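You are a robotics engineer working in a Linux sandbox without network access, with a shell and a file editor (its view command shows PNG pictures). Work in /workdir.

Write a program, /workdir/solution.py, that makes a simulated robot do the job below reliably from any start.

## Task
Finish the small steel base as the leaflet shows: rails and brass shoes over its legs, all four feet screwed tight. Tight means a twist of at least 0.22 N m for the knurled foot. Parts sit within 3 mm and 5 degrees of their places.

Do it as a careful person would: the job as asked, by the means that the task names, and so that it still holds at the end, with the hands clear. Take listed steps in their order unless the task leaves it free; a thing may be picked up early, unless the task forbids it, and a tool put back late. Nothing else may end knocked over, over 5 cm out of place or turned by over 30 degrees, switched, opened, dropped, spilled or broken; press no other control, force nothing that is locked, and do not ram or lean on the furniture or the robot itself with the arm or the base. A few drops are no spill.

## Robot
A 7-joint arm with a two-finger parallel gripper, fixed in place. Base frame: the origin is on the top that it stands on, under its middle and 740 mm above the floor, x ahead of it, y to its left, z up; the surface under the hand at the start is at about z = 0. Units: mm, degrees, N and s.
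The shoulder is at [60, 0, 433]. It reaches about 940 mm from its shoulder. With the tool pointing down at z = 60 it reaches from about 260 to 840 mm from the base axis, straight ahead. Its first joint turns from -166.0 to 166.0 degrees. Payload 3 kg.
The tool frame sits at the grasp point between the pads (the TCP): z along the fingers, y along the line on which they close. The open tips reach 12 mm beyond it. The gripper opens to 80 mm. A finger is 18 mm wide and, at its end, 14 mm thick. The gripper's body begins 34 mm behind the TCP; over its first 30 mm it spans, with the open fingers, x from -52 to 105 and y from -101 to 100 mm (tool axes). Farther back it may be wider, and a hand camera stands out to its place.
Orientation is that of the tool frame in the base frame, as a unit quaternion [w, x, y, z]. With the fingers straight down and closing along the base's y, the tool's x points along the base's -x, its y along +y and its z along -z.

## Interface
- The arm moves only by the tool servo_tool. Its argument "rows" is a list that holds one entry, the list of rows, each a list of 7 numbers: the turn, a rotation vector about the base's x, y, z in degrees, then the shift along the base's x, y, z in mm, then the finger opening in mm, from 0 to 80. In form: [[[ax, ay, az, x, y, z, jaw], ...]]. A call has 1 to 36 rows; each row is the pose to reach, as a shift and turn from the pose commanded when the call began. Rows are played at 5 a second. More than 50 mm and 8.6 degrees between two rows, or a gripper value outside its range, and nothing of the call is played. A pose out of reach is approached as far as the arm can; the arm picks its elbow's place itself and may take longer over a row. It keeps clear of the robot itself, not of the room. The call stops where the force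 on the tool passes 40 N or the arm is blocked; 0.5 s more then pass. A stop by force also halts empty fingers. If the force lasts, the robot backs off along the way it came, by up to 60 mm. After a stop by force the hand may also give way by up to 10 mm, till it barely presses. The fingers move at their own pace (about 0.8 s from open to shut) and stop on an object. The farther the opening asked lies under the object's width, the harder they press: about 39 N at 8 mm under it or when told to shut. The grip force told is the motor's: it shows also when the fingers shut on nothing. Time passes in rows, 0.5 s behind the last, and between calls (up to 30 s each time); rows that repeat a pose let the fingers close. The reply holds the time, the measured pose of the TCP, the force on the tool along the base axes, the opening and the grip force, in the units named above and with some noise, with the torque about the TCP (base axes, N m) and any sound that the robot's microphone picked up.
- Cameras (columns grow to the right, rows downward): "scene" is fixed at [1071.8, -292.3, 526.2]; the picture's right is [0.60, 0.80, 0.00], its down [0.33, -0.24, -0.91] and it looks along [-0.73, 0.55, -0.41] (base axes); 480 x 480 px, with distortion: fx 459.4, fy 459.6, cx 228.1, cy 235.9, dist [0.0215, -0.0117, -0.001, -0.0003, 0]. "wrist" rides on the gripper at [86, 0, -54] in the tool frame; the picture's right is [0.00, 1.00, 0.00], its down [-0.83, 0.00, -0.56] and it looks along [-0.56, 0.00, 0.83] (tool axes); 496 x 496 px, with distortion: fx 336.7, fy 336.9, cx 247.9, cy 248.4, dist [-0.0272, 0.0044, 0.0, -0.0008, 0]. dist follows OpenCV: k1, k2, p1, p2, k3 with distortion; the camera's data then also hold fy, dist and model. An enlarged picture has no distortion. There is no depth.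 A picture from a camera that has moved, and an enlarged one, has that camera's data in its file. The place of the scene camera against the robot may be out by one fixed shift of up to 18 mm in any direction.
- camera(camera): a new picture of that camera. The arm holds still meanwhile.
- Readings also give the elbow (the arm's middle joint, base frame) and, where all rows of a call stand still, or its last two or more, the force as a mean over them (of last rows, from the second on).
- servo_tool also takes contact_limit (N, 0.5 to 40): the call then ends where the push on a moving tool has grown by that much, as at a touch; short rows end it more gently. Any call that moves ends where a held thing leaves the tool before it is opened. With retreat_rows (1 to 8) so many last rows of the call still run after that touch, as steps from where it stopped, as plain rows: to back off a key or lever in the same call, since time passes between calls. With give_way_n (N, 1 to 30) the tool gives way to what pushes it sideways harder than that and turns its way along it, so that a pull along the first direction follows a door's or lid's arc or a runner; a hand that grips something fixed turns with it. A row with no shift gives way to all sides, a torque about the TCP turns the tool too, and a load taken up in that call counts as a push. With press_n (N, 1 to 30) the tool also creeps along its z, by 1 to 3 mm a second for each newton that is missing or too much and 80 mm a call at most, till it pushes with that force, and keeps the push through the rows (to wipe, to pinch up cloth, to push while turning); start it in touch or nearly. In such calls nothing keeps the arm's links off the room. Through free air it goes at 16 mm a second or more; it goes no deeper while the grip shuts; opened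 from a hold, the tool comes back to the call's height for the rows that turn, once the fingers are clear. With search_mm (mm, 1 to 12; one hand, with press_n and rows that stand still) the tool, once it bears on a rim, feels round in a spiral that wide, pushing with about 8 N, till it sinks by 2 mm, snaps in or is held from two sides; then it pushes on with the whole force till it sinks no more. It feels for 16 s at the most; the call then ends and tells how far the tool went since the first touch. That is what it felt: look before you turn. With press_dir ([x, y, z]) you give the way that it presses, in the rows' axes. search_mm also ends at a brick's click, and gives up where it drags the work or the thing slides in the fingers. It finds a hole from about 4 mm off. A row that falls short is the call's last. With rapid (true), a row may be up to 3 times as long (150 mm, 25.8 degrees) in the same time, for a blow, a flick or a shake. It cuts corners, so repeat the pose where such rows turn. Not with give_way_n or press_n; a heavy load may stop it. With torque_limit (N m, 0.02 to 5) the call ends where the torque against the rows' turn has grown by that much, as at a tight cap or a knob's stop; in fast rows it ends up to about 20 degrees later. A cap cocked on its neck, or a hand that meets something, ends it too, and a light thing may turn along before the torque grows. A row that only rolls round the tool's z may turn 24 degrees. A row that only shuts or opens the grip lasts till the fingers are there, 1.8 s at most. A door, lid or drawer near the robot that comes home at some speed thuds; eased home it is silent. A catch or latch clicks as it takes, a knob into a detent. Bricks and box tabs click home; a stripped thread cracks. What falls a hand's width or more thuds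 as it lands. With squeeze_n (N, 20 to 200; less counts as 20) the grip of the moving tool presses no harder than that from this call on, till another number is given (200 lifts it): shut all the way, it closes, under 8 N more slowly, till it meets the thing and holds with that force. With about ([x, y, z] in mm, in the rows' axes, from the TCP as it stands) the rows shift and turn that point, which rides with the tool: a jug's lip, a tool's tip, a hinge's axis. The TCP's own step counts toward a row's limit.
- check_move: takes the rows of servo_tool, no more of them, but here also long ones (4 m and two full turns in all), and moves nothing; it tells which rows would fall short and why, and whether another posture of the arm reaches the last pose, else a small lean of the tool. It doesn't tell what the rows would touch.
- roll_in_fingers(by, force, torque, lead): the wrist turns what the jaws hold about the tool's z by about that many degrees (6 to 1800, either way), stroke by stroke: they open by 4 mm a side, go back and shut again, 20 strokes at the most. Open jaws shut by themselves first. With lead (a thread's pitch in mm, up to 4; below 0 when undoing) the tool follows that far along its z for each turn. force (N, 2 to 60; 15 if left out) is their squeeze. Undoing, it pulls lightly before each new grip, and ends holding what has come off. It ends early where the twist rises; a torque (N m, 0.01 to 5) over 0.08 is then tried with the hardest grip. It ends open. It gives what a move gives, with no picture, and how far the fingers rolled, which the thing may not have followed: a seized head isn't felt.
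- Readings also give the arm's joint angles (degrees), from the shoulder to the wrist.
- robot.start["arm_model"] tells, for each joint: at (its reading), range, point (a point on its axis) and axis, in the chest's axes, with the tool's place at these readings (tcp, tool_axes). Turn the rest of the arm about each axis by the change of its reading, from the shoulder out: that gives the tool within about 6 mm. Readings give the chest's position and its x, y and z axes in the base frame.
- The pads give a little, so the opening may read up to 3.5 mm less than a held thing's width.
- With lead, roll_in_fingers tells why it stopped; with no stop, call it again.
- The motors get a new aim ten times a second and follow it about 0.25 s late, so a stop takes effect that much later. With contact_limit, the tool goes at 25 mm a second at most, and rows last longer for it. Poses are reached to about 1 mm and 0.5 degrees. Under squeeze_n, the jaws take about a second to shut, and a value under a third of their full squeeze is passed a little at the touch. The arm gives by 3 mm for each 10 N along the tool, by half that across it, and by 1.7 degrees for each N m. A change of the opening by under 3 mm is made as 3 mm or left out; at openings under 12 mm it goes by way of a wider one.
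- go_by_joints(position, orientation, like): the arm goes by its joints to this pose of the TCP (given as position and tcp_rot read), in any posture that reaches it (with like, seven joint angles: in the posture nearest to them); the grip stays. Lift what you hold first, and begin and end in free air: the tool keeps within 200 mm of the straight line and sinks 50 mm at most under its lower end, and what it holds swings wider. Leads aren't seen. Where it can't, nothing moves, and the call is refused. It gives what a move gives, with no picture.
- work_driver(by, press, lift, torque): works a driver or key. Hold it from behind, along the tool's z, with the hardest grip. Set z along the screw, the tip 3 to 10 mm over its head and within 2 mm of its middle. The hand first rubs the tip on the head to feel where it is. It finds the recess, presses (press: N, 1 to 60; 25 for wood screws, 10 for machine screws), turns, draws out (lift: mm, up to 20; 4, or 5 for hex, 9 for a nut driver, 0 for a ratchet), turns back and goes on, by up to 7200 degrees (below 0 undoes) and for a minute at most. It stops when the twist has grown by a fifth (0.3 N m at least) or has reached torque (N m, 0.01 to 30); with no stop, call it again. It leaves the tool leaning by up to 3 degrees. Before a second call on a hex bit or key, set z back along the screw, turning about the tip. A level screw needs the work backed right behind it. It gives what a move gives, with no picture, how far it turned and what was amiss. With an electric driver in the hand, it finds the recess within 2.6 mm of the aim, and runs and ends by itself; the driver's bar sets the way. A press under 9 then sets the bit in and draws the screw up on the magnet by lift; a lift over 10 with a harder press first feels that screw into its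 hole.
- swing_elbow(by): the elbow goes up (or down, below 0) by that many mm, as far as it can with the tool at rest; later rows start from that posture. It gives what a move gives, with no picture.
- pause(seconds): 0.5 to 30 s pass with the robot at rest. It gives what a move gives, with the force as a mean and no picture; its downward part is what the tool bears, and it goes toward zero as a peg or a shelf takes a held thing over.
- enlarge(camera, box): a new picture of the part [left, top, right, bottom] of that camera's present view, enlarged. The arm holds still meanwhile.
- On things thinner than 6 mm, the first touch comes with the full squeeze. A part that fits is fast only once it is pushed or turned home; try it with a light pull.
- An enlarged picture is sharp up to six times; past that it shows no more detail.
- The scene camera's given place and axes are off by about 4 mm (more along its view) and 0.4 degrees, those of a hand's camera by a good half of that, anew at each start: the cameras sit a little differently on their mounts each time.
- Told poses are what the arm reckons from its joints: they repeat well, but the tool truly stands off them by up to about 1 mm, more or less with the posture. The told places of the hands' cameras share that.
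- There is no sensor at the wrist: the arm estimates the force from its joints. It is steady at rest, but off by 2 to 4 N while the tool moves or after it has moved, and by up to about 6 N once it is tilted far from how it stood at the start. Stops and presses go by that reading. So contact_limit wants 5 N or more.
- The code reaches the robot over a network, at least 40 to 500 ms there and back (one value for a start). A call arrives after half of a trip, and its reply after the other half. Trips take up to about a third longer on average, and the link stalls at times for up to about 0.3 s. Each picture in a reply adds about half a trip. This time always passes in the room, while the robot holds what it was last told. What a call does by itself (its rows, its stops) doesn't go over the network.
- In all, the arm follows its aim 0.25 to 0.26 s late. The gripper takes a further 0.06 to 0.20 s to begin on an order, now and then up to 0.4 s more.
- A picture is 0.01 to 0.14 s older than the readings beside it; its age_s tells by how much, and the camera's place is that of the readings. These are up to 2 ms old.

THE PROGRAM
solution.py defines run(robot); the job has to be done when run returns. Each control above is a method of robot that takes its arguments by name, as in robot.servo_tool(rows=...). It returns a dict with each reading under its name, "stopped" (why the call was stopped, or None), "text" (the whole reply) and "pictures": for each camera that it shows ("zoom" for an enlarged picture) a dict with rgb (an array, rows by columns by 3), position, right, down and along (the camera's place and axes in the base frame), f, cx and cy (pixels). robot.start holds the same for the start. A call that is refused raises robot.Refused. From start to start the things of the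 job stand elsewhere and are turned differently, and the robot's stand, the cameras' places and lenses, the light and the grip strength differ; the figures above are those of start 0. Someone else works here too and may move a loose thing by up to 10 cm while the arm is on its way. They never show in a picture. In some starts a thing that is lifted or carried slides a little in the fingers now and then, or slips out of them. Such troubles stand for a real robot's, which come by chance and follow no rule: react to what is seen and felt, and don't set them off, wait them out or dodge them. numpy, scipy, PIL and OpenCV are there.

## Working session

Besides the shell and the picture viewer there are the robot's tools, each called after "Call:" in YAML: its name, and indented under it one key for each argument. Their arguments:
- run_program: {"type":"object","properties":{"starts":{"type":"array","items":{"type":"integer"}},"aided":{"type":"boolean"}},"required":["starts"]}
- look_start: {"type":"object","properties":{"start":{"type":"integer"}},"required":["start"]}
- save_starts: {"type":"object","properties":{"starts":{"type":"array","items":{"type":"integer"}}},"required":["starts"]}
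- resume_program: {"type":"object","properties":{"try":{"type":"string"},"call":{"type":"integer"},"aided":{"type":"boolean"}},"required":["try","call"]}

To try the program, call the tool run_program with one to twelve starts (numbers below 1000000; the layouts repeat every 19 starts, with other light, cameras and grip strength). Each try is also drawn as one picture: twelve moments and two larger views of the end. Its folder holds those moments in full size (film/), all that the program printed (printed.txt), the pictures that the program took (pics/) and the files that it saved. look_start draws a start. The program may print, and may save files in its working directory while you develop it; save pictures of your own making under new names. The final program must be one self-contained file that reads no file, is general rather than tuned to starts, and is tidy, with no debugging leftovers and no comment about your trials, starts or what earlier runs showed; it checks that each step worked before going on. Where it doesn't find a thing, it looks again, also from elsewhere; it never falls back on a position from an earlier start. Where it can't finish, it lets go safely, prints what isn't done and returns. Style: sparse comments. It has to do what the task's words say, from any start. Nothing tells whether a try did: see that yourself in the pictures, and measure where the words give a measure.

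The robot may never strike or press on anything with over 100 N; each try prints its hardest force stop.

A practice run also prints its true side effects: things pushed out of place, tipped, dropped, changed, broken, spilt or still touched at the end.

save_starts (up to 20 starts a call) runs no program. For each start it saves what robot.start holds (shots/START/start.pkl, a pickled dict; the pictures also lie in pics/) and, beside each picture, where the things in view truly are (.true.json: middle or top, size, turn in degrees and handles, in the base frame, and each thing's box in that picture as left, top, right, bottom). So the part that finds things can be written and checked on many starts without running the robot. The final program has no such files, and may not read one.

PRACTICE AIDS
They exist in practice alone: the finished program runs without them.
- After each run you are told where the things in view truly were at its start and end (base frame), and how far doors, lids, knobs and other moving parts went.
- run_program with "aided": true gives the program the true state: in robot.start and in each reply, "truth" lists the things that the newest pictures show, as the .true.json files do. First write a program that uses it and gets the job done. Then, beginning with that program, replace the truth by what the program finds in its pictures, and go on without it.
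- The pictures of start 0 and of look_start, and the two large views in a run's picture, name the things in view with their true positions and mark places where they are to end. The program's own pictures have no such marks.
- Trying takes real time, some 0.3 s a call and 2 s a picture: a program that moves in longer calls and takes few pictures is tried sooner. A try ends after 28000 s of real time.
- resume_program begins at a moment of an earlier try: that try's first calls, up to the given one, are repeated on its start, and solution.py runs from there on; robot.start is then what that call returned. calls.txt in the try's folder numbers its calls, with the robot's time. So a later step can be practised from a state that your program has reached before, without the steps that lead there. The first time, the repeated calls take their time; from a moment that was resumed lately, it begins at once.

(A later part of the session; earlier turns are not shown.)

```bash
cd /workdir; cat dev/p4_plan.py
```

```text
# ---------------------------------------------------------------- planning

TIPPING, PINCH = 108, 15  # a lean at which a part on its head falls over; the wall at a rail's end
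CARRY = 215.0


def cheapest(options, judge, enough=12):
    """options are (cost, ...); judge refuses one, or gives a further cost and its result. Gives both for the best."""
    best = None
    for cost, *option in sorted(options, key=lambda o: o[0]):
        if best and (cost >= best[0] - 1 or not enough):
            break
        verdict = judge(*option)
        enough -= bool(verdict)
        if verdict and (not best or cost + verdict[0] < best[0]):
            best = cost + verdict[0], verdict[1]
    return best


def depth(tilt):
    """How far the fingertips reach below the grasp point."""
    return 12 * np.cos(np.radians(tilt)) + 9.5 * abs(np.sin(np.radians(tilt)))


def askance(kind, grip):
    """How far the fingers close off square to the part's sides; a part taken askance turns between them."""
    y = grip.axis(1)
    return max(np.degrees(np.arcsin(min(abs(y[2]), 1))), 0 if kind is FOOT else abs(wrap(bearing(y), 90)))


class Grasp:
    """grip is the tool's pose in the part's frame; lifts are the moves, in the room's frame, that free the part."""

    def __init__(self, part, grip, width, jaw, lifts, tows=False):
        self.part, self.grip, self.width, self.jaw, self.lifts, self.tows = part, grip, width, jaw, lifts, tows
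        self.square = askance(part.kind, grip) < 8


class Planner:
    def __init__(self, arm, room):
        self.arm, self.room, self.refused, self.rng = arm, room, [], np.random.default_rng(0)

    def approach(self, pose):
        """The way in to a grasp: from where it is last looked at, down, and then along the fingers."""
        far, near = (pose + pose.axis(2) * -back for back in (38, 23))
        look = Pose([*far.p[:2], pose.p[2] + 62], pose.R)
        return [self.arm.unfold(look), self.arm.unfold(far, FOLDED + 3), self.arm.unfold(near, FOLDED + 1), pose]

    def clearance(self, poses, jaw, solids, held=None, own=()):
        """The least room that the hand, and the points held in it, have along the poses."""
        least = 30.0
        for pose in poses:
            palm = pose(PALM)
            least = min(least, palm[:, 2].min(), gap(palm, [*solids, *own], least),
                        gap(pose(finger_skin(round(jaw))), solids, least) + 3.5)
            if held is not None:
                least = min(least, gap(pose(held), solids, least) + 3.5)
            if least < 0:
                break
        return least

    def arm_room(self, postures, solids):
        """The least room that the arm's links have in these postures."""
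        return min(min(gap(points, solids, 30), points[:, 2].min()) for points in map(self.arm.links, postures))

    def rehearse(self, joints, poses, solids):
        """The least room that the arm's links have along the poses, and the joint angles at their end."""
        postures = None if joints is None else self.arm.trace(joints, poses)
        return (-99, None) if postures is None else (self.arm_room(postures, solids), postures[-1])

    def descend(self, poses, jaw, solids, own=()):
        """A cost for coming down along these poses, and the joint angles there. None where it can't be done."""
        arm, spare = self.arm, min(map(self.arm.spare, poses))
        room = self.clearance(poses[::-1], jaw, solids, own=own) if spare > 0 else 0
        if room < 4.5:
            return None
        top = arm.above(poses[0])
        down = arm.arc(top, poses[0])
        if self.clearance(down, jaw, solids) < 4.5:
            return None
        links, joints = self.rehearse(arm.posture(top), down + straight(*poses), solids)
        if links < 4.5:
            return None
        return max(25 - spare, 0) / 2 + 2 * max(11 - min(room, links), 0) + max(abs(joints[4]) - 45, 0) / 8, joints

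    def carries(self, pose, near, small):
        """Ways to carry a part to the pose, the best first: a small one round the frame, where the hand can't reach."""
        arm, base = self.arm, self.room.base
        corners = [arm.unfold(arm.unpolar(np.r_[arm.polar(Pose(p))[:3], arm.polar(pose)[3:]]))
                   for p in base(np.sign(LEGS) * [200, 150, 0] + UP * (CARRY - LEG_TOP))]
        detours = [()] + small * [*((c,) for c in corners), *((corners[i], corners[i - k]) for i in range(4) for k in (1, 3))]
        ways = [()] * near + [(arm.above(arm.goal, radius, CARRY), *detour, arm.above(pose, radius, CARRY))
                              for detour in detours for radius in (330, 430) if all(arm.spare(c) > 0 for c in detour)]

        def cost(path):
            points = np.array([[*p.p[:2], 70] for p in [arm.goal, *path]])
            middles = (points[1:] + points[:-1]) / 2
            outside = (np.abs(base.inv()(middles))[:, :2] - (137, 92)).max(1)
            cramped = np.min([s.distance(middles) for s in self.room.fixed], axis=0) < 85
            return np.linalg.norm(np.diff(points, axis=0), axis=1) @ (1 + np.interp(outside, (0, 60), (7, 0)) + 2 * cramped)

        return sorted((arm.arc(arm.goal, *marks, pose, mm=35) for marks in ways), key=cost)[:8]

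    def route(self, pose, then, jaw, solids, held):
        """A free way to the pose, from which the arm can go on along then.

        Gives the poses to play first, the pose and posture to swing to (or None), and the poses to play last.
        """
        arm, pace = self.arm, 45.0 if held is None else 35.0
        need = min(self.clearance([arm.goal, pose], jaw, solids, held) - 1.5, 14)

        def room(joints, path, then=()):
            links, joints = self.rehearse(joints, path, solids)
            if links > -99 and then and arm.trace(joints, then) is None:
                return -99, None
            return min(links, self.clearance(path, jaw, solids, held)), joints

        def options():
            tidy = arm.posture(arm.above(arm.goal))
            if tidy is not None and abs(wrap(arm.joints[0] - tidy[0])) < 50:
                near = norm((pose.p - arm.goal.p)[:2]) < 280 and angle(pose.R, arm.goal.R) < (60 if held is None else 15)
                direct = [arm.arc(arm.goal, pose, mm=pace)] * near
                for path in direct if held is None else self.carries(pose, near, bool(np.abs(held).max() < 70)):
                    free, joints = room(arm.joints, path, then)
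                    if free > -99 and abs(joints[2]) < 60 and abs(joints[4]) < 100:
                        yield free, (path, None, [])
            for z, (first, last) in itertools.product((CRUISE, CRUISE + 70), ((330, 330), (430, 330), (430, 430), (520, 520))):
                start, end = arm.above(arm.goal, first, z), arm.above(pose, last, z)
                up, down, there = arm.arc(arm.goal, start, mm=pace), arm.arc(end, pose, mm=pace), arm.posture(end)
                for path in [up + arm.arc(start, end, mm=pace)] * (held is not None) + [up]:
                    free, joints = room(arm.joints, path)
                    if joints is not None and there is not None:
                        swing = np.linspace(joints, there, 3 + int(np.abs(there - joints).max() / 9))
                        free = min(free, self.arm_room(swing, solids), room(there, down, then)[0],
                                   self.clearance(list(map(arm.place, swing)), jaw, solids, held))
                        yield free, (path, (end, there), down)

        best = -99, None
        for option in options():
            best = max(best, option, key=lambda o: o[0])
            if best[0] >= need:
                break
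        note('route', round(best[0]), round(need), best[1] and (len(best[1][0]), best[1][1] is not None, len(best[1][2]))) if best[0] < need else 0  # DBG
        return best[1] if best[0] >= min(need, 3) else None

    def holds(self, part):
        """Ways to take the part: cost, tool pose, width between the pads, and whether it can be fitted so."""
        kind, pose = part.kind, part.pose
        if kind in RAILS:
            end = kind.size[0] / 2 - 28
            for turn, hole, tilt in itertools.product((0, 180), range(32, int(2 * end - 25), 6), (10, 0, 20, -10, 30, 40)):
                grasp = pose * spin(rz(turn)) * Pose([end - hole, 0, depth(tilt) - 12.2], tool(180, tilt))
                cost = abs(tilt - 10) / 3 + abs(hole - 68) / 8 + max(abs(end - hole) - 60, 0) / 4
                yield cost, grasp, 44, 44 <= hole <= 80 and tilt >= 0
            return
        standing, skin = abs(part.lean - 90) > 55, part.skin(4)
        first = pose.yaw if standing else bearing(pose.axis(2))
        floor = RACK.size[2] * self.room.racked(kind, part.middle)
        height = part.middle[2] + standing * (9.3 if kind is SHOE else 3 * (part.lean < 45))
        for yaw, tilt in itertools.product(range(0, 360, 15), (0, 7, -7, 15, -15, 24, -24, 33, 42, 49, 56)):
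            R = tool(first + yaw, tilt)
            span = (skin - part.middle) @ R.apply([0, 1, 0])
            point = part.middle + R.apply([0, (span.max() + span.min()) / 2, 0])
            point[2] = max(height, floor + depth(tilt) + 2.2)
            grip = pose.inv() * Pose(point, R)
            axis, off = grip.R.inv().apply(UP), askance(kind, grip)
            askew, limit = slant(-axis), 58 if axis[0] < 0 else 44 if kind is FOOT else 35
            cost = abs(tilt) / 6 + min(askew, 180 - askew) / 4 + min(off / 4, 11) * (off > 8) + 6 * (off > 8 and not standing)
            for back in (0, 6)[:1 + (not floor and (tilt > 30 or part.lean < 15))]:
                width = np.ptp(span) if off > 8 else kind.size[1]
                yield cost + back, Pose(point, R) * Pose([0, 0, -back]), round(width), askew < limit and off < 8

    def seat(self, kind, grip, jaw, chosen=None):
        """The best open slot for a part held so. Gives the cost, and the slot's number and the part's turn in it."""
        solids = self.room.solids(*self.room.loose)
        turns = range(0, 360, 180 if kind in RAILS else 90 if kind is SHOE else 30)

        def judge(i, turn):
            pose = self.room.slot(kind, i) * spin(rz(turn)) * grip
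            found = self.descend([pose + UP * 100, pose + UP * 45, pose], jaw, solids)
            return found and (found[0], (i, turn))

        def roll(i, turn):
            return abs(self.arm.polar(self.room.slot(kind, i) * spin(rz(turn)) * grip)[3] - 20)

        return cheapest([(roll(i, turn) / 50 - 8 * ((i, turn) == chosen), i, turn)
                         for i in self.room.open_slots(kind) for turn in turns], judge)

    def lifts(self, part, pose, joints, width, solids):
        """How to get the part up and away; from under the robot's plate it has to go sideways first."""
        arm, skin, racked = self.arm, part.skin(), self.room.racked(part.kind, part.middle)
        skin = skin[(np.min([s.distance(skin) for s in solids], axis=0) > -1) & (skin[:, 2] > (22 if racked else -9))]
        held, need = pose.inv()(skin), min(gap(skin, solids) + 2.5, 9)
        free = 20 if racked else 6
        options = [(abs(rise - 90) / 100, [Pose(arm.unfold(pose + UP * z).p - pose.p) for z in (25, rise)])
                   for rise in (90, 160, 40)]
        options += [(2 + back / 40, [Pose(UP * free), *(Pose(p.p - pose.p) for p in (aside, arm.unfold(aside + UP * 70)))])
                    for back in (25, 50) for aside in [pose + UP * free + pose.axis(2) * -back] if slant(-pose.axis(2)) > 20]
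        if gap(skin, STAND, 70) < 70:
            pitches = (0, 15, 25, 35) if part.kind in RAILS else (0,)
            for pitch, yaw, shift, up in itertools.product(pitches, range(0, 360, 45), (20, 35, 50, 70, 90, 115), (10, 26)):
                out = rz(part.pose.yaw + yaw).apply([1, 0, 0])
                if (not pitch or yaw % 180 == 0) and out @ (part.middle - arm.shoulder) > 0:
                    heel = Pose(part.middle - out * part.kind.size[0] / 2)
                    clear = heel * Pose(out * shift + UP * up, Rot.from_rotvec(np.cross(out, UP) * pitch, degrees=True)) * heel.inv()
                    options += [(3 + shift / 15 + pitch / 12 + (rise + up) / 200, [Pose(UP * (up - 2)), clear, clear + UP * rise + out * on])
                                for rise, on in ((70, 0), (70, 20), (140, 20))]

        def judge(moves):
            marks = [pose] + [m * pose for m in moves]
            if min(map(arm.spare, marks)) < 0 or self.clearance(marks[::-1], width, solids, held) < min(need, 4.5):
                return None
            path = straight(*marks, mm=22)
            if self.clearance(path, width, solids, held) < min(need, 4.5):
                return None
            path += arm.arc(marks[-1], arm.above(marks[-1], 430 if part.kind is LONG else 330))
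            room = self.clearance(path[3:], width, solids, held)
            links, after = self.rehearse(joints, path, solids) if room > min(need, 4.5) else (0, None)
            return links > 4.5 and abs(after[4]) < 90 and (max(min(need + 4, 13) - room, 0) / 2, moves)

        return cheapest(options, judge, 4)

    def grasp(self, part, to_fit=True, without=(), suits=None):
        """The best grasp of a part, one that it can be fitted with if so asked. Gives the cost and the grasp."""
        solids, own = self.room.solids(part, *without), part.solids()

        def judge(pose, width, play):
            if any(norm(pose.p - p.p) < 12 and angle(pose.R, p.R) < 8 for p in self.refused):
                return None
            if self.clearance([pose], part.kind.size[1], solids) < 4:
                return None
            way, grip = self.approach(pose), part.pose.inv() * pose
            if min(gap(p(finger_skin(width + play)), own) for p in straight(*way[1:], mm=12)) < 1.5:
                return None
            found = self.descend(way, width + play, solids, own)
            seat = found and (self.seat(part.kind, grip, width + 10) if to_fit else (0,))
            lifts = seat and self.lifts(part, pose, found[1], width, solids)
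            if lifts and (suits is None or suits(grip)):
                return found[0] + seat[0] + lifts[0], Grasp(part, grip, width, width + play, lifts[1])
            return None

        options = [(cost + abs(self.arm.polar(pose)[3] - 20) / 50 + extra, pose, width, play)
                   for cost, pose, width, fits in self.holds(part) if fits or not to_fit
                   for extra, play in ((0, 14), (2, 9), (6, 5))]
        return cheapest(options, judge, 6)

    def berth(self, part, grip, lean, away_from=None, handy=True):
        """A tool pose that sets the held part down on bare table at that lean (None: any); if handy, ready to be fitted."""
        held, solids = grip.inv(), self.room.solids(part)
        misfits = {t: 0 if lean is None else abs(slant(tool(0, t).apply(held.axis(2))) - lean) for t in range(-58, 59)}
        tilt = min(misfits, key=lambda t: misfits[t] + abs(t) / 500)
        if misfits[tilt] > 5:
            return None
        room, need = self.room.elbow_room(solids), 14 if part.kind in RAILS else 42
        ticks = np.arange(-400, 401, 25)
        spots = part.middle * [1, 1, 0] + np.array([[x, y, 0] for x in ticks for y in ticks])
        spots = spots[np.abs(np.linalg.norm((spots - self.arm.shoulder)[:, :2], axis=1) - 530) < 200]
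        if away_from:
            spots = spots[np.min([s.distance(spots) for s in away_from.solids()], axis=0) > 130]
        options, now = [], (part.pose * grip).R
        for yaw in range(0, 360, 15 if part.kind in RAILS else 45):
            there = Part(part.kind, spin(tool(yaw, tilt)) * held)
            skin = there.skin(20)
            origin = -np.r_[there.middle[:2], skin[:, 2].min()]
            least = room(spots[:, None] + skin + origin).min(1)
            options += [(norm(spot - part.middle) + angle(tool(yaw, tilt), now) / 2 + 2 * max(need + 30 - free, 0),
                         Pose(spot + origin, tool(yaw, tilt))) for spot, free in zip(spots, least) if free > need]
        checks = 25
        for _, pose in sorted(options, key=lambda o: o[0])[:1500]:
            found = self.descend([pose + UP * 130, pose + UP * 60, pose], 62, solids)
            if found and found[0] < (1 if abs(tilt) < 20 else 9):
                there = Part(part.kind, pose * held)
                if lean == TIPPING:
                    there.pose = part.kind.lying(there.middle, bearing(there.pose.axis(2)), *part.kind.rests[1])
                if not handy or self.grasp(there, without=[part]):
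                    return pose
                checks -= 1
                if not checks:
                    break
        return None

    def pinches(self, part):
        """Ways to pinch a rail's end, with one finger in its hole: cost, tool pose, width and opening."""
        for turn, yaw, tilt in itertools.product((0, 180), (90, -90), (0, 10, -10, 18, -18, 24, -24, 30, 36)):
            end = part.pose * spin(rz(turn)) * Pose([part.kind.size[0] / 2 - 7.5, 0, 0], rz(yaw))
            yield abs(tilt) / 4, end * Pose([7 * np.sin(np.radians(tilt)), 0, depth(tilt) - 9.5], tool(0, tilt)), PINCH, PINCH + 12

    def nips(self, part, solids):
        """Like pinches, for a shoe or foot in a tight place: searches for poses that just get the pads onto it."""
        rng, skin, own = self.rng, part.skin(3), part.solids()
        solids = [s for s in solids if s.distance(part.middle) < 300]
        low, high = np.array([(-200, 200), (-30, 80), (-16, 16), (-6, 20)]).T

        def rate(x):
            """x holds the hand's yaw and tilt, and where the part's middle lies from the grasp point."""
            pose = Pose(part.middle, tool(*x[:2])) * Pose([-x[2], 0, -x[3]])
            ahead, across, along = pose.inv()(skin).T
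            width, caught = np.ptp(across), across[(np.abs(ahead) < 7) & (np.abs(along) < 9)]
            pose, jaw = pose * Pose([0, (across.max() + across.min()) / 2, 0]), round(width + 9)
            way = self.approach(pose)
            room = min(self.clearance([pose, way[1], way[0], way[0] + UP * 50], jaw, solids, own=own),
                       pose(finger_skin(jaw))[:, 2].min() + 2, min(map(self.arm.spare, way)) / 2 + 4,
                       7 - width + (np.ptp(caught) if len(caught) else 0))
            return room - abs(x[1]) / 100, x, pose, round(width), jaw

        seeds = sorted((rate(x) for x in rng.uniform(low, high, (900, 4))), key=lambda r: -r[0])
        for _ in range(7):
            best = seeds[0]
            for step in np.geomspace(0.1, 0.015, 200):
                shift = rng.normal(0, step, 4) * np.minimum(high - low, 120) * (rng.random(4) < 0.6)
                best = best_of([best, rate(np.clip(best[1] + shift, low, high))])
            seeds = [s for s in seeds[1:] if angle(s[2].R, best[2].R) > 30] or seeds
            if best[0] > 3.5:
                yield -best[0], *best[2:]

    def tow(self, part, without=()):
        """For a part that can't be gripped as usual: a pinch whose lifts slide it over the table to a better place."""
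        arm, solids, skin, rail = self.arm, self.room.solids(part, *without), part.skin(15), part.kind in RAILS
        bare, need = self.room.elbow_room(), min(gap(skin, solids) - 1, 8)
        pinches = [(cost + found[0], pose, width, jaw, found[1])
                   for cost, pose, width, jaw in (self.pinches(part) if rail else self.nips(part, solids))
                   if not any(norm(pose.p - p.p) < 12 and angle(pose.R, p.R) < 4 for p in self.refused)
                   for found in [self.descend(self.approach(pose), jaw, solids)] if found]
        pinches.sort(key=lambda p: p[0])

        def worth(there):
            radius = norm((there.middle - arm.shoulder)[:2])
            return max(radius - 700, 420 - radius, 0) / 4 + max(110 - gap(there.skin(30), solids, 110), 0) / 8

        options, turns = [], (0, 12, -12, 25, -25, 45, -45) if rail else (0,)
        for length, way, turn in itertools.product((30, 55, 80, 110, 150), range(0, 360, 30 if rail else 10), turns):
            move = Pose(part.middle + rz(part.pose.yaw + way).apply([length, 0, 0]), rz(turn)) * Pose(-part.middle)
            there = Part(part.kind, move * part.pose)
            if worth(there) < worth(part) + 3 and bare(move(skin)).min() >= min(bare(skin).min(), 15):
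                options.append((worth(there) + length / 40 + abs(turn) / 12, move, there))
        fallback, checks, least = None, 8, 6 if rail else 4
        for _, move, there in sorted(options, key=lambda o: o[0]):
            for _, pose, width, jaw, joints in pinches[:6]:
                path = straight(pose, move * pose, mm=20 if rail else 10, deg=4)
                if (min(gap((p * pose.inv())(skin), solids) for p in path) < need
                        or self.clearance(path + self.approach(path[-1]), jaw, solids) < least
                        or self.rehearse(joints, path + self.approach(path[-1])[::-1], solids)[0] < least):
                    continue
                rise = UP * (2.5 if rail else 0.8)
                found = Grasp(part, part.pose.inv() * pose, width, jaw, [Pose(rise), move + rise], tows=True)
                after, checks = self.grasp(there, rail, [part, *without]), checks - 1
                if after and after[0] < 14:
                    return found
                fallback = max(fallback or (-999,), (-after[0] if after else -worth(there) - 100, found), key=lambda f: f[0])
                break
            if not checks:
                break
        return fallback and fallback[1]

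    def cramped(self, part):
        """Whether towing may be the way for a part, even with the other loose parts gone."""
        return part.kind in RAILS or not self.grasp(part, False, self.room.loose)

    def shut_in(self, part):
        """Whether a shoe or foot will be much harder to take once the rails are on."""
        if part.kind in RAILS or gap(part.skin(), Part(BASE, self.room.base).solids(), 100) >= 100:
            return False
        later = copy.copy(self.room)
        later.filled = {(kind, i) for kind in SLOTS for i in range(len(SLOTS[kind]))}
        now = self.grasp(part, False, self.room.loose)
        then = now and Planner(self.arm, later).grasp(part, False, self.room.loose, lambda grip: slant(-grip.axis(2)) < 35)
        return not then or then[0] > now[0] + 12

    def blockers(self, part):
        """The loose parts that have to go before this one can be got at."""
        def free(without):
            return self.grasp(part, False, without) or (cramped and self.tow(part, without))

        cramped = self.cramped(part)
        gaps = {p: gap(part.skin(), p.solids(), 160) for p in self.room.loose if p is not part}
        near = sorted((p for p in gaps if gaps[p] < 160), key=lambda p: -gaps[p])
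        if not free(near):
            return []
        for other in list(near):
            if free([p for p in near if p is not other]):
                near.remove(other)
        return near[::-1]
```

```bash
cd /workdir; cat dev/p3_room.py; ls runs | tail -20; ls runs/035_start190 | head; cat dev/dbg.py dev/res.py dev/ml.py dev/sheet.py
```

```text
# ---------------------------------------------------------------- what is where

STAND = [Solid((-190, 150), (-125, 217), (60, 100)), Solid(125, 125, (0, 60), is_round=True),
         Solid((-187, -133), (143, 197), (100, 1200), is_round=True), Solid((-100, 60), 85, (100, 520)),
         Solid((-20, 140), 80, (100, 520), is_round=True)]
BEHIND = [((-540, -55), (0, 200), (0, 320), Pose([0, 148, -LEG_TOP], Rot.from_euler("x", -31, degrees=True))),  # the leaflet
          (1500, (0, 30), (0, 72), Pose([0, 349, -LEG_TOP])),  # the table's rim
          (1500, (0, 130), (0, 1200), Pose([0, 370, -LEG_TOP]))]  # the wall
SLOTS = {LONG: [Pose([0, s * SPAN_Y / 2, -46]) for s in (-1, 1)],
         SHORT: [Pose([s * SPAN_X / 2, 0, -32], rz(90)) for s in (-1, 1)],
         SHOE: [Pose(leg + 2.6 * UP) for leg in LEGS],
         FOOT: [Pose(leg + 22.6 * UP) for leg in LEGS]}
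LEDGES = (25.0, 94.0, LEG_TOP)  # where a rail may come to lie on the base: its frame, the long rails, the legs


class Part:
    def __init__(self, kind, pose):
        self.kind, self.pose, self.examined = kind, pose, False

    @property
    def middle(self):
        return self.pose(self.kind.middle)

    @property
    def lean(self):
        return slant(self.pose.axis(2))

    @property
    def rest(self):
        return min((tilt for tilt, _ in self.kind.rests), key=lambda tilt: abs(tilt - self.lean))

    def solids(self):
        length, width, height = self.kind.size
        if self.kind is FOOT:
            return [Solid(r, r, z, self.pose, True) for r, z in ((18, (-14, 0)), (8.5, (-20, -14)), (4, (-35, -20)))]
        if self.kind is BASE:
            return [Solid(length / 2, width / 2, (-height, 23 - height), self.pose)] + [
                Solid(r, r, z, self.pose * Pose(leg)) for leg in LEGS for r, z in ((19, (-68, -60)), (12, (-height, 0)))]
        return [Solid(length / 2, width / 2, (-height, 0), self.pose)]

    def skin(self, step=9.0):
        return np.vstack([s.skin(step) for s in self.solids()])

    def overlaps(self, solids):
        return gap(np.vstack([self.skin(), self.middle]), solids) < -4


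class Room:
    """The base (its pose lies amid the tops of its legs), the filled slots, the loose parts and the bare table."""
    CELL, CORNER = 5.0, np.array([-550.0, -900.0])

    def __init__(self, eyes):
        self.eyes, self.base, self.rack, self.fixed = eyes, None, None, list(STAND)
        self.filled, self.loose, self.table, self.dropped = set(), [], np.zeros((361, 361), bool), False

    def open_slots(self, kind):
        return [i for i in range(len(SLOTS[kind])) if (kind, i) not in self.filled]

    def slot(self, kind, i):
        return self.base * SLOTS[kind][i]

    def parts(self, kind):
        return [p for p in self.loose if p.kind is kind]

    def missing(self, kind):
        return len(self.open_slots(kind)) - len(self.parts(kind))

    def solids(self, *without):
        parts = [Part(kind, pose) for kind, pose in ((BASE, self.base), (RACK, self.rack)) if pose]
        parts += [Part(kind, self.slot(kind, i)) for kind, i in self.filled]
        return self.fixed + [s for p in parts + self.loose if p not in without for s in p.solids()]

    def racked(self, kind, point):
        """Whether this is a shoe or foot that the rack carries."""
        return bool(kind not in RAILS and self.rack and (np.abs(self.rack.inv()(point))[:2] < (130, 31)).all())

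    def cells(self, points):
        return np.clip(np.rint((points[..., :2] - self.CORNER) / self.CELL), 0, len(self.table) - 1).astype(np.int32)

    def elbow_room(self, solids=()):
        """A function that tells how far points lie from anything but bare table."""
        bare = cv2.morphologyEx(self.table.astype(np.uint8), cv2.MORPH_CLOSE, np.ones((5, 5), np.uint8))
        for solid in solids:
            cv2.fillConvexPoly(bare, cv2.convexHull(self.cells(solid.skin(1e4 if not solid.is_round else 8))), 0)
        distance = cv2.distanceTransform(bare, cv2.DIST_L2, 5) * self.CELL
        return lambda points: distance.T[tuple(np.moveaxis(self.cells(points), -1, 0))]

    def fit_rails(self, view):
        """Refits the base by the rails that are on it. Tells whether they were seen."""
        def outline(eye):
            edges = []
            for kind, slot in ((kind, SLOTS[kind][i]) for kind, i in self.filled if kind in RAILS):
                points, tangents = kind.outline(slot.inv()(eye))
                keep = ~hidden(eye, slot(points), [s for s in solids if s.middle[2] + s.extent[2] > slot.p[2] + 1])
                edges.append((slot(points[keep]), slot.R.apply(tangents[keep])))
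            return join(*edges)

        solids = [s for kind, i in self.filled for s in Part(kind, SLOTS[kind][i]).solids()]
        solids += [Solid(14, 14, (-60, 0), Pose(leg)) for leg in LEGS]
        share, pose = fit(view, outline, self.base, (4, 4, 0, 0, 0, 2), (6, 3, 1.5), give=1.0)
        note('fit_rails', round(share, 2), pose.p, round(pose.yaw, 1))  # DBG
        if share > 0.5:
            self.base = pose
        return share > 0.5

    def holds(self, kind, i):
        """Whether the outline and the tint of a rail or shoe are seen in this slot."""
        slot = self.slot(kind, i)
        view = self.eyes.zoom(Part(kind, slot).skin(30), 18)
        solids = [s for s in self.solids() if s.middle[2] + s.extent[2] > slot.p[2] + 1] + view.fingers
        solids += [Solid(15, 15, (-60, 0), self.base * Pose(leg)) for leg in LEGS if kind in RAILS]
        plan = Plan(view, slot(kind.middle), kind.size[0] / 2 + 45, 0.8, solids)
        poses = [fit(view, kind.outline, start, (2, 2, 3, 0.3, 0.3, 1.5), (2.5, 1.2, 0.6), solids)[1]
                 for start in (slot, plan.align(kind, slot, 8)[1])]
        share, pose = best_of((support(view, kind.outline, pose, solids, 0.6).mean(), pose) for pose in poses)
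        face = pose(kind.face)
        face = face[view.shows(face) & ~hidden(view.eye, face, solids)]
        if share < 0.55 or not len(face):
            note('height', kind.name, i, round(share, 2))  # DBG
            return False
        tint = self.eyes.tint(kind, view, face)
        note('height', kind.name, i, round(share, 2), round(tint, 2), pose.p - slot.p)  # DBG
        return tint > 0.42 and pose.p[2] - slot.p[2] < 3.5

    def locate(self, part, view):
        """Refits a part that lies about where it was. Tells whether it is there, as far as it is in view."""
        kind, solids, upward = part.kind, self.solids(part), np.abs(part.pose.R.inv().apply(UP))
        plan = Plan(view, part.middle, kind.size[0] / 2 + 45, 0.8, solids + view.fingers)
        flat = kind is not FOOT and upward.max() > 0.9999
        slack = (*(3 - 2.2 * upward), *(3 * upward if flat else (3, 3, 3 * (kind is not FOOT))))
        give, least = 0.6 + kind.rough, kind.sure - 0.1 * self.racked(kind, part.middle)
        fits = [fit(view, kind.outline, start, slack, (2.5, 1.2, 0.6), solids, give)
                for start in (part.pose, plan.align(kind, part.pose, 9)[1])]
        share, pose = best_of(fits)
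        note('locate', part.kind.name, round(share, 2), (pose.p - part.pose.p).round(1), round(support(view, kind.outline, fits[0][1], solids, give, 1.0).min(), 2))  # DBG
        if share > least:
            part.pose = pose
        return share > least or support(view, kind.outline, fits[0][1], solids, give, unseen=1.0).min() > least + 0.1

    def identify(self, kind, pose, *without):
        """Takes a closer look at what may be a part, and finds how it lies. Gives the part or None."""
        solids, middle, fits = self.solids(*without), pose(kind.middle), []
        view = self.eyes.zoom(Part(kind, pose).skin(1e4), 30)
        plan, ray = Plan(view, middle, kind.size[0] / 2 + 40, 1.0, solids + view.fingers), middle - view.eye
        racked = self.racked(kind, middle)
        floor = min((0, *LEDGES), key=lambda z: abs(z + 7 - middle[2])) * (kind in RAILS)
        for tilt, height in kind.rests:
            height += floor + racked * (4.3 if kind is FOOT and not tilt else RACK.size[2])
            at = view.eye + ray * (height - view.eye[2]) / ray[2]
            yaws = (pose.yaw + np.arange(-3, 4) if kind in RAILS else range(0, 360, 15) if 0 < tilt < 180 else
                    range(0, 90, 10) if kind is SHOE else [0])
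            aligned = sorted((plan.align(kind, kind.lying(at, yaw, tilt, height), 16) for yaw in yaws), key=lambda a: -a[0])
            starts = [start for _, start in aligned[:3 if 0 < tilt < 180 else 1]]
            for start in starts + [kind.lying(at, pose.yaw, 0, height)] * (kind is FOOT and not tilt):
                upward = np.abs(start.R.inv().apply(UP))
                slack = (*(3 - 2.2 * upward), *((4, 4, 0) if kind is FOOT else 4 * upward))
                share, found = fit(view, kind.outline, start, slack, (2.5, 1.2, 0.7), solids, 0.7 + kind.rough / 2)
                if kind in RAILS and share < 0.65:
                    loosely = fit(view, kind.outline, start, (10, 8, 15, 6, 8, 3), (8, 4, 2, 1.2), solids, 0.7)
                    share, found = best_of([(share, found), (loosely[0] - 0.12, loosely[1])])
                seen = len(visible(view, kind.outline, found, solids)[0]) / len(kind.outline(found.inv()(view.eye))[0])
                share -= max(0.6 - seen, 0) + (0.08 if tilt else -0.15 * (racked and kind is FOOT))
                if kind is FOOT:
                    share -= 0.2 * foot_doubt(view, found) + max(abs(slant(found.axis(2)) - tilt) - 4, 0) / 100
                fits.append((share, Part(kind, found)))
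        share, part = best_of(fits)
        note('identify', kind.name, np.round([f[0] for f in fits], 2), part.middle.round(0), round(part.lean))  # DBG
        return part if share > max(kind.sure, 0.52) else None

    def review(self, part):
        """Finds anew how a part lies, or drops it where it isn't seen. Gives it as it is now, or None."""
        again = self.identify(part.kind, part.pose, part)
        self.loose.remove(part)
        self.loose += [again] if again else []
        return again

    def scan(self, ease=1.0):
        """From high up: drops the parts that are gone and adds those that are new."""
        view = self.eyes.wide()
        centre = view.ground(0)
        near = Plan(view, centre, 330, 3, self.solids() + view.fingers)
        table = self.eyes.wood = np.median(tones(near.rgb)[near.seen], axis=0)

        def peaks(kind, ease=1.0, middle=centre, half=520):
            plan = Plan(view, middle + UP * kind.size[2], half, kind.step, self.solids(*self.loose) + view.fingers)
            return plan.peaks(kind, table, ease)

        def add(kind, found, tries):
            for guess in (Part(kind, pose) for pose in found):
                known = [s for p in self.loose if p.kind is kind or p.kind not in RAILS for s in p.solids()]
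                known += [s for k, i in self.filled for s in Part(k, self.slot(k, i)).solids()]
                if tries and self.missing(kind) > 0 and not guess.overlaps(known + STAND):
                    tries -= 1
                    part = self.identify(kind, guess.pose)
                    if part and not part.overlaps(known):
                        self.loose.append(part)

        if self.rack is None:
            self.rack = next(iter(peaks(RACK)), None)
        for kind in filter(self.open_slots, SLOTS):
            found = peaks(kind, ease)
            for part in self.parts(kind):
                skin = part.skin(30)
                in_sight = view.shows(skin, 10) & ~hidden(view.eye, skin, self.solids(*self.loose) + view.fingers)
                stays = part.lean < 15 and any(
                    norm((p.p - part.pose.p)[:2]) < 4 and (kind is FOOT or abs(wrap(p.yaw - part.pose.yaw, 90)) < 8)
                    for p in found)
                if not stays and in_sight.mean() > 0.6 and not (part.examined and self.locate(part, self.eyes.zoom(skin, 30))):
                    self.review(part)
            add(kind, found, 2 + 2 * self.missing(kind))
            for z in LEDGES * (kind in RAILS and self.dropped):
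                if self.missing(kind) > 0:
                    add(kind, peaks(kind, 0.6, np.r_[self.base.p[:2], z], 340), 1)
        whole = Plan(view, [*(self.CORNER + 900), 0], 900, self.CELL, view.fingers)
        light, red, blue = np.moveaxis(tones(whole.rgb) - table, -1, 0)
        wood = (np.abs(red) < 0.07) & (np.abs(blue + 0.03) < 0.1) & (light > -1.1) & (light < 0.4)
        self.table |= whole.seen & (wood | whole.shade(self.solids()))


031_start185
031_start186
031_start187
032_start177
033_start177
034_start179
034_start180
034_start182
035_start188
035_start189
035_start190
035_start191
035_start192
035_start193
035_start194
035_start195
035_start196
035_start197
035_start198
035_start199
calls.txt
film
film.png
pics
printed.txt
solution.py


import pickle as _pk, time as _time
np.set_printoptions(suppress=True,linewidth=250,precision=2)
_LOG=[];_CALLS=[];_NOTES=[]
def note(*a): _NOTES.append(f"{SPY.n} t={SPY.last['t']:.0f} c={_time.process_time():.0f} "+' '.join(map(str,a)))
_print=print
class _Abort(BaseException): pass
_MAXT=14
def print(*a):
    note('PRINT',*a); _print(*a)
    import sys,traceback
    if isinstance(sys.exc_info()[1],(ValueError,cv2.error)): note('PRINT EXC',traceback.format_exc()); _print(traceback.format_exc())
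    if sum('looking again' in n for n in _NOTES)==_MAXT and 'looking again' in str(a): Job.finish=lambda s:None; raise _Abort
class _Spy:
    def __init__(s,r): s.r=r; s.start=r.start; s.Refused=r.Refused; s.n=0; s.last=r.start; s.truth={}
    def __getattr__(s,name):
        f=getattr(s.r,name)
        def g(**kw):
            rep=f(**kw); s.n+=1
            if 'position' in rep: s.last=rep
            for p in rep.get('pictures',{}).values():
                _LOG.append(dict(p,rgb=cv2.imencode('.jpg',p['rgb'],[1,97])[1],n=s.n,tag='wide' if name=='camera' else 'zoom',truth=rep.get('truth'),tcp=s.last['position'],quat=s.last['tcp_rot'],opening=s.last['opening']))
            if rep.get('stopped') and 'as much as was asked' not in rep['stopped'] and name=='servo_tool': note('STOPPED',rep['stopped'])
            if any(k.startswith(('sound','heard')) for k in rep): note('SOUND',[(k,v) for k,v in rep.items() if k.startswith(('sound','heard'))])
            _CALLS.append(f"{s.n} {name} { {k:v for k,v in kw.items() if k!='rows'} } rows={len(kw['rows'][0]) if 'rows' in kw else ''} | "+' ; '.join(l for l in rep['text'].split('\n') if not l.startswith(('chest','elbow','joints allow'))))
            return rep
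        return g
_run=run
def run(robot):
    global SPY
    SPY=_Spy(robot); t0=_time.time()
    try: _run(SPY)
    except _Abort: pass
    finally:
        note('real',round(_time.time()-t0))
        _pk.dump(_LOG,open('log.pkl','wb')); open('spy.txt','w').write('\n'.join(_CALLS)); open('notes.txt','w').write('\n'.join(_NOTES)+'\n')

_prepare=Job.prepare
def _prep(self,tries=3):
    room=self.room
    self.eyes.mount=np.array(MOUNT); room.base=Pose([619,88,140],rz(-135)); room.base+=np.array([589.,-55.5,0])-room.slot(FOOT,0).p*[1,1,0]
    room.fixed=STAND+[Solid(*r,room.base*p) for *r,p in BEHIND]
    room.filled={(k,i) for k in SLOTS for i in range(len(SLOTS[k]))}; self.tight={1,2,3}
    self.arm.jaw=46; self.survey()
Job.prepare=_prep
_init=Job.__init__
def _init2(self,robot):
    note('KEYS',list(robot.start),list(robot.start.get('pictures',{})))
    robot.start['pictures']={c:robot.camera(camera=c)['pictures'][c] for c in ('scene','wrist')}
    _init(self,robot)
Job.__init__=_init2
# ml.py cols size RUN_startN:n ... pictures from several logs
from lg import *
ims=[]; cache={}
for a in sys.argv[3:]:
    r,n=a.split(':'); L=cache.get(r) or cache.setdefault(r,log(r.replace('_','_start')))
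    for k in n.split(','): k=min(L,key=lambda j:abs(j-int(k))); ims.append(label(L[k]['rgb'],r[4:]+':'+str(k)))
tile(ims,int(sys.argv[1]),int(sys.argv[2]))
import sys,glob,cv2,numpy as np,os
def sheet(files,out='/workdir/dev/a.png',cols=4,size=480):
    ims=[]
    for f in files:
        im=cv2.resize(cv2.imread(f),(size,size),interpolation=cv2.INTER_AREA)
        cv2.putText(im,os.path.basename(f)[:-4],(4,16),0,0.5,(0,0,255),1); ims.append(im)
    while len(ims)%cols: ims.append(ims[0]*0)
    cv2.imwrite(out,np.vstack([np.hstack(ims[i:i+cols]) for i in range(0,len(ims),cols)]))
if __name__=='__main__':
    d=sys.argv[1]; a,b=int(sys.argv[2]),int(sys.argv[3])
    cols=int(sys.argv[4]) if len(sys.argv)>4 else 4
    size=int(sys.argv[5]) if len(sys.argv)>5 else 400
    fs=[f for f in sorted(glob.glob(d+'/pics/*.png'),key=lambda f:int(os.path.basename(f).split('_')[0])) if a<=int(os.path.basename(f).split('_')[0])<=b]
    print(len(fs)); sheet(fs,cols=cols,size=size)
```

```bash
cd /workdir; sed -n 440,720p runs/035_start190/calls.txt | cut -c1-170 | awk '{print}' | grep -n -v "servo_tool" | head -80; ls runs/035_start190/pics | head -400 | tr '\n' ' ' | cut -c1-3000
```

```text
4:443 975.2 s enlarge
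6:445 977.7 s enlarge
8:447 983.0 s enlarge
10:449 985.5 s enlarge
12:451 989.3 s go_by_joints
14:453 992.8 s check_move
15:454 993.1 s camera
19:458 1004.7 s enlarge
21:460 1011.6 s enlarge
22:461 1012.1 s enlarge
26:465 1020.4 s enlarge
30:469 1028.3 s enlarge
32:471 1030.8 s enlarge
34:473 1036.2 s go_by_joints
36:475 1038.3 s camera
37:476 1039.8 s enlarge
39:478 1045.5 s go_by_joints
41:480 1047.8 s enlarge
43:482 1050.3 s enlarge
45:484 1052.8 s enlarge
47:486 1055.3 s enlarge
56:495 1077.6 s go_by_joints
58:497 1079.7 s camera
59:498 1081.2 s enlarge
61:500 1084.2 s camera
63:502 1089.9 s go_by_joints
65:504 1092.2 s enlarge
66:505 1092.7 s enlarge
68:507 1095.0 s enlarge
69:508 1095.6 s enlarge
71:510 1098.1 s enlarge
72:511 1098.6 s enlarge
74:513 1101.2 s enlarge
75:514 1101.7 s enlarge
77:516 1104.0 s enlarge
78:517 1104.5 s enlarge
80:519 1107.0 s enlarge
81:520 1107.6 s enlarge
83:522 1110.5 s enlarge
84:523 1111.1 s enlarge
86:525 1114.0 s enlarge
87:526 1114.5 s enlarge
89:528 1117.7 s enlarge
90:529 1118.1 s enlarge
94:533 1127.5 s go_by_joints
96:535 1129.6 s camera
97:536 1130.8 s enlarge
99:538 1133.8 s camera
101:540 1140.4 s go_by_joints
104:543 1146.1 s enlarge
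105:544 1146.7 s enlarge
107:546 1149.0 s enlarge
108:547 1149.5 s enlarge
110:549 1152.0 s enlarge
111:550 1152.5 s enlarge
113:552 1155.0 s enlarge
114:553 1155.6 s enlarge
116:555 1157.9 s enlarge
117:556 1158.4 s enlarge
119:558 1160.9 s enlarge
120:559 1161.4 s enlarge
122:561 1164.3 s enlarge
123:562 1164.8 s enlarge
125:564 1167.7 s enlarge
126:565 1168.2 s enlarge
128:567 1171.3 s enlarge
129:568 1171.8 s enlarge
131:570 1174.8 s enlarge
132:571 1175.3 s enlarge
135:574 1182.7 s enlarge
136:575 1183.2 s enlarge
138:577 1185.6 s enlarge
139:578 1186.1 s enlarge
141:580 1188.7 s enlarge
142:581 1189.2 s enlarge
144:583 1191.8 s enlarge
145:584 1192.3 s enlarge
147:586 1194.6 s enlarge
148:587 1195.1 s enlarge
150:589 1197.7 s enlarge
000_scene.json 000_scene.png 000_wrist.json 000_wrist.png 005_wrist.json 005_wrist.png 006_zoom.json 006_zoom.png 007_zoom.json 007_zoom.png 008_zoom.json 008_zoom.png 010_zoom.json 010_zoom.png 012_zoom.json 012_zoom.png 015_zoom.json 015_zoom.png 021_zoom.json 021_zoom.png 023_zoom.json 023_zoom.png 028_zoom.json 028_zoom.png 030_zoom.json 030_zoom.png 033_zoom.json 033_zoom.png 039_zoom.json 039_zoom.png 041_zoom.json 041_zoom.png 047_wrist.json 047_wrist.png 048_zoom.json 048_zoom.png 049_zoom.json 049_zoom.png 050_zoom.json 050_zoom.png 052_zoom.json 052_zoom.png 054_wrist.json 054_wrist.png 055_zoom.json 055_zoom.png 057_zoom.json 057_zoom.png 058_zoom.json 058_zoom.png 059_zoom.json 059_zoom.png 060_zoom.json 060_zoom.png 062_zoom.json 062_zoom.png 063_zoom.json 063_zoom.png 064_zoom.json 064_zoom.png 065_zoom.json 065_zoom.png 066_zoom.json 066_zoom.png 068_zoom.json 068_zoom.png 071_wrist.json 071_wrist.png 072_zoom.json 072_zoom.png 074_zoom.json 074_zoom.png 079_wrist.json 079_wrist.png 080_zoom.json 080_zoom.png 082_zoom.json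 082_zoom.png 088_wrist.json 088_wrist.png 094_zoom.json 094_zoom.png 1030_zoom.json 1030_zoom.png 1032_zoom.json 1032_zoom.png 1036_wrist.json 1036_wrist.png 1038_wrist.json 1038_wrist.png 1039_zoom.json 1039_zoom.png 1040_zoom.json 1040_zoom.png 1041_zoom.json 1041_zoom.png 1042_zoom.json 1042_zoom.png 1046_wrist.json 1046_wrist.png 1047_zoom.json 1047_zoom.png 1048_zoom.json 1048_zoom.png 1049_zoom.json 1049_zoom.png 1050_zoom.json 1050_zoom.png 1052_wrist.json 1052_wrist.png 1053_zoom.json 1053_zoom.png 1054_zoom.json 1054_zoom.png 1055_zoom.json 1055_zoom.png 1056_zoom.json 1056_zoom.png 105_wrist.json 105_wrist.png 1060_wrist.json 1060_wrist.png 1064_wrist.json 1064_wrist.png 1065_zoom.json 1065_zoom.png 1066_zoom.json 1066_zoom.png 1067_zoom.json 1067_zoom.png 1068_zoom.json 1068_zoom.png 106_zoom.json 106_zoom.png 1072_wrist.json 1072_wrist.png 1073_zoom.json 1073_zoom.png 1074_zoom.json 1074_zoom.png 1075_zoom.json 1075_zoom.png 1076_zoom.json 1076_zoom.png 1082_wrist.json 1082_wrist.png 1083_zoom.json 1083_zoom.png 1086_wrist.json 1086_wrist.png 108_zoom.json 108_zoom.png 1091_zoom.json 1091_zoom.png 1092_zoom.json 1092_zoom.png 1094_zoom.json 1094_zoom.png 1095_zoom.json 1095_zoom.png 1097_zoom.json 1097_zoom.png 1098_zoom.json 1098_zoom.png 1100_zoom.json 1100_zoom.png 1101_zoom.json 1101_zoom.png 1103_zoom.json 1103_zoom.png 1104_zoom.json 1104_zoom.png 1106_zoom.json 1106_zoom.png 1107_zoom.json 1107_zoom.png 1109_zoom.json 1109_zoom.png 1110_zoom.json 1110_zoom.png 1112_zoom.json 1112_zoom.png 1113_zoom.json 1113_zoom.png 1115_zoom.json 1115_zoom.png 1116_zoom.json 1116_zoom.png 1118_zoom.json 1118_zoom.png 1119_zoom.json 1119_zoom.png 1123_wrist.json 1123_wrist.png 1125_wrist.json 1125_wrist.png 1126_zoom.json 1126_zoom.png 1127_zoom.json 1127_zoom.png 1128_zoom.json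 1128_zoom.png 1129_zoom.json 1129_zoom.png 1133_wrist.json 1133_wrist.png 1134_zoom.json 1134_zoom.png 1135_zoom.json 1135_zoom.png 1
```

```bash
cd /workdir; sed -n 1,5p runs/035_start190/calls.txt; sed -n 470,560p runs/035_start190/calls.txt | cut -c1-140; head -20 runs/035_start190/printed.txt
```

```text
1 0.9 s servo_tool
2 7.3 s go_by_joints
3 9.1 s servo_tool
4 9.4 s camera
5 11.8 s enlarge
470 1030.5 s servo_tool
471 1030.8 s enlarge
472 1032.3 s servo_tool
473 1036.2 s go_by_joints
474 1038.0 s servo_tool
475 1038.3 s camera
476 1039.8 s enlarge
477 1041.2 s servo_tool
478 1045.5 s go_by_joints
479 1047.5 s servo_tool
480 1047.8 s enlarge
481 1050.0 s servo_tool
482 1050.3 s enlarge
483 1052.5 s servo_tool
484 1052.8 s enlarge
485 1055.0 s servo_tool
486 1055.3 s enlarge
487 1058.7 s servo_tool
488 1062.5 s servo_tool
489 1064.1 s servo_tool
490 1066.1 s servo_tool
491 1067.3 s servo_tool
492 1069.1 s servo_tool
493 1073.1 s servo_tool
494 1074.8 s servo_tool
495 1077.6 s go_by_joints
496 1079.4 s servo_tool
497 1079.7 s camera
498 1081.2 s enlarge
499 1083.9 s servo_tool
500 1084.2 s camera
501 1085.6 s servo_tool
502 1089.9 s go_by_joints
503 1091.9 s servo_tool
504 1092.2 s enlarge
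505 1092.7 s enlarge
506 1094.8 s servo_tool
507 1095.0 s enlarge
508 1095.6 s enlarge
509 1097.8 s servo_tool
510 1098.1 s enlarge
511 1098.6 s enlarge
512 1100.9 s servo_tool
513 1101.2 s enlarge
514 1101.7 s enlarge
515 1103.7 s servo_tool
516 1104.0 s enlarge
517 1104.5 s enlarge
518 1106.8 s servo_tool
519 1107.0 s enlarge
520 1107.6 s enlarge
521 1110.2 s servo_tool
522 1110.5 s enlarge
523 1111.1 s enlarge
524 1113.8 s servo_tool
525 1114.0 s enlarge
526 1114.5 s enlarge
527 1117.4 s servo_tool
528 1117.7 s enlarge
529 1118.1 s enlarge
530 1119.5 s servo_tool
531 1122.2 s servo_tool
532 1123.4 s servo_tool
533 1127.5 s go_by_joints
534 1129.3 s servo_tool
535 1129.6 s camera
536 1130.8 s enlarge
537 1133.6 s servo_tool
538 1133.8 s camera
539 1135.3 s servo_tool
540 1140.4 s go_by_joints
541 1142.4 s servo_tool
542 1145.8 s servo_tool
543 1146.1 s enlarge
544 1146.7 s enlarge
545 1148.7 s servo_tool
546 1149.0 s enlarge
547 1149.5 s enlarge
548 1151.7 s servo_tool
549 1152.0 s enlarge
550 1152.5 s enlarge
551 1154.7 s servo_tool
552 1155.0 s enlarge
553 1155.6 s enlarge
554 1157.6 s servo_tool
555 1157.9 s enlarge
556 1158.4 s enlarge
557 1160.6 s servo_tool
558 1160.9 s enlarge
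559 1161.4 s enlarge
560 1164.0 s servo_tool
the fingers missed the foot; looking again
the foot wasn't seen in its leg; looking again
no loose foot was found; looking again
no loose foot was found; looking again
no loose foot was found; looking again
no loose foot was found; looking again
no loose foot was found; looking again
no loose foot was found; looking again
no loose foot was found; looking again
no loose foot was found; looking again
no loose foot was found; looking again
no loose foot was found; looking again
no loose foot was found; looking again
no loose foot was found; looking again
no loose foot was found; looking again
no loose foot was found; looking again
no loose foot was found; looking again
no loose foot was found; looking again
no loose foot was found; looking again
no loose foot was found; looking again
```

```bash
cd /workdir; python dev/sheet.py runs/035_start190 444 501 5 360; sed -n 444,470p runs/035_start190/calls.txt | tr '\n' ';'
```

```text
2
444 977.4 s servo_tool;445 977.7 s enlarge;446 982.7 s servo_tool;447 983.0 s enlarge;448 985.2 s servo_tool;449 985.5 s enlarge;450 987.3 s servo_tool;451 989.3 s go_by_joints;452 992.5 s servo_tool;453 992.8 s check_move;454 993.1 s camera;455 999.6 s servo_tool;456 1001.6 s servo_tool;457 1004.4 s servo_tool;458 1004.7 s enlarge;459 1011.3 s servo_tool;460 1011.6 s enlarge;461 1012.1 s enlarge;462 1015.1 s servo_tool;463 1017.5 s servo_tool;464 1020.1 s servo_tool;465 1020.4 s enlarge;466 1022.4 s servo_tool;467 1025.4 s servo_tool;468 1028.0 s servo_tool;469 1028.3 s enlarge;470 1030.5 s servo_tool;
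```

View /workdir/dev/a.png

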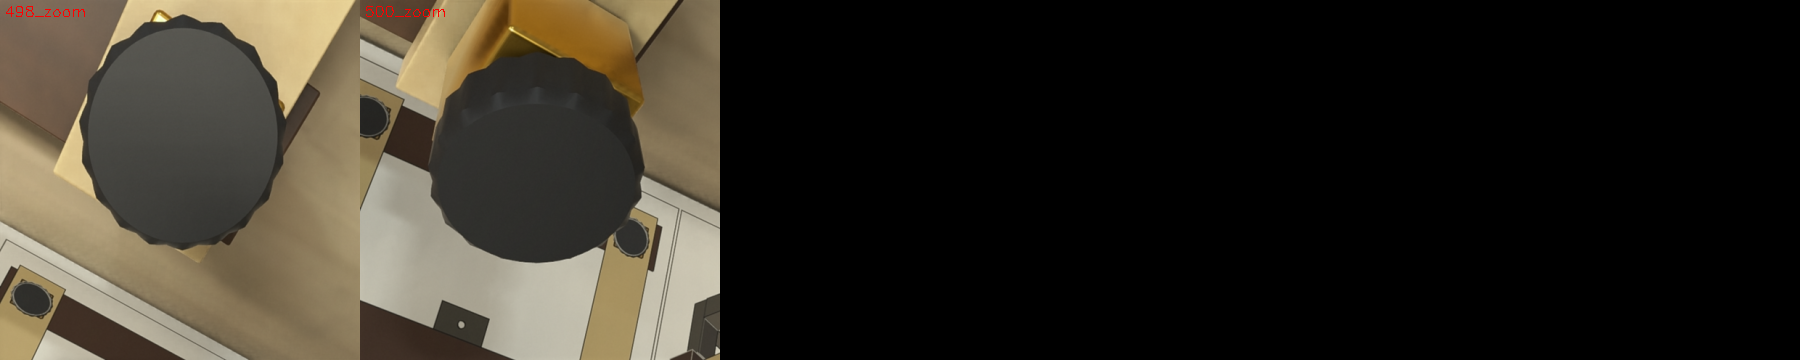

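```bash
cd /workdir; python dev/sheet.py runs/035_start190 501 562 5 360
```

```text
20
```

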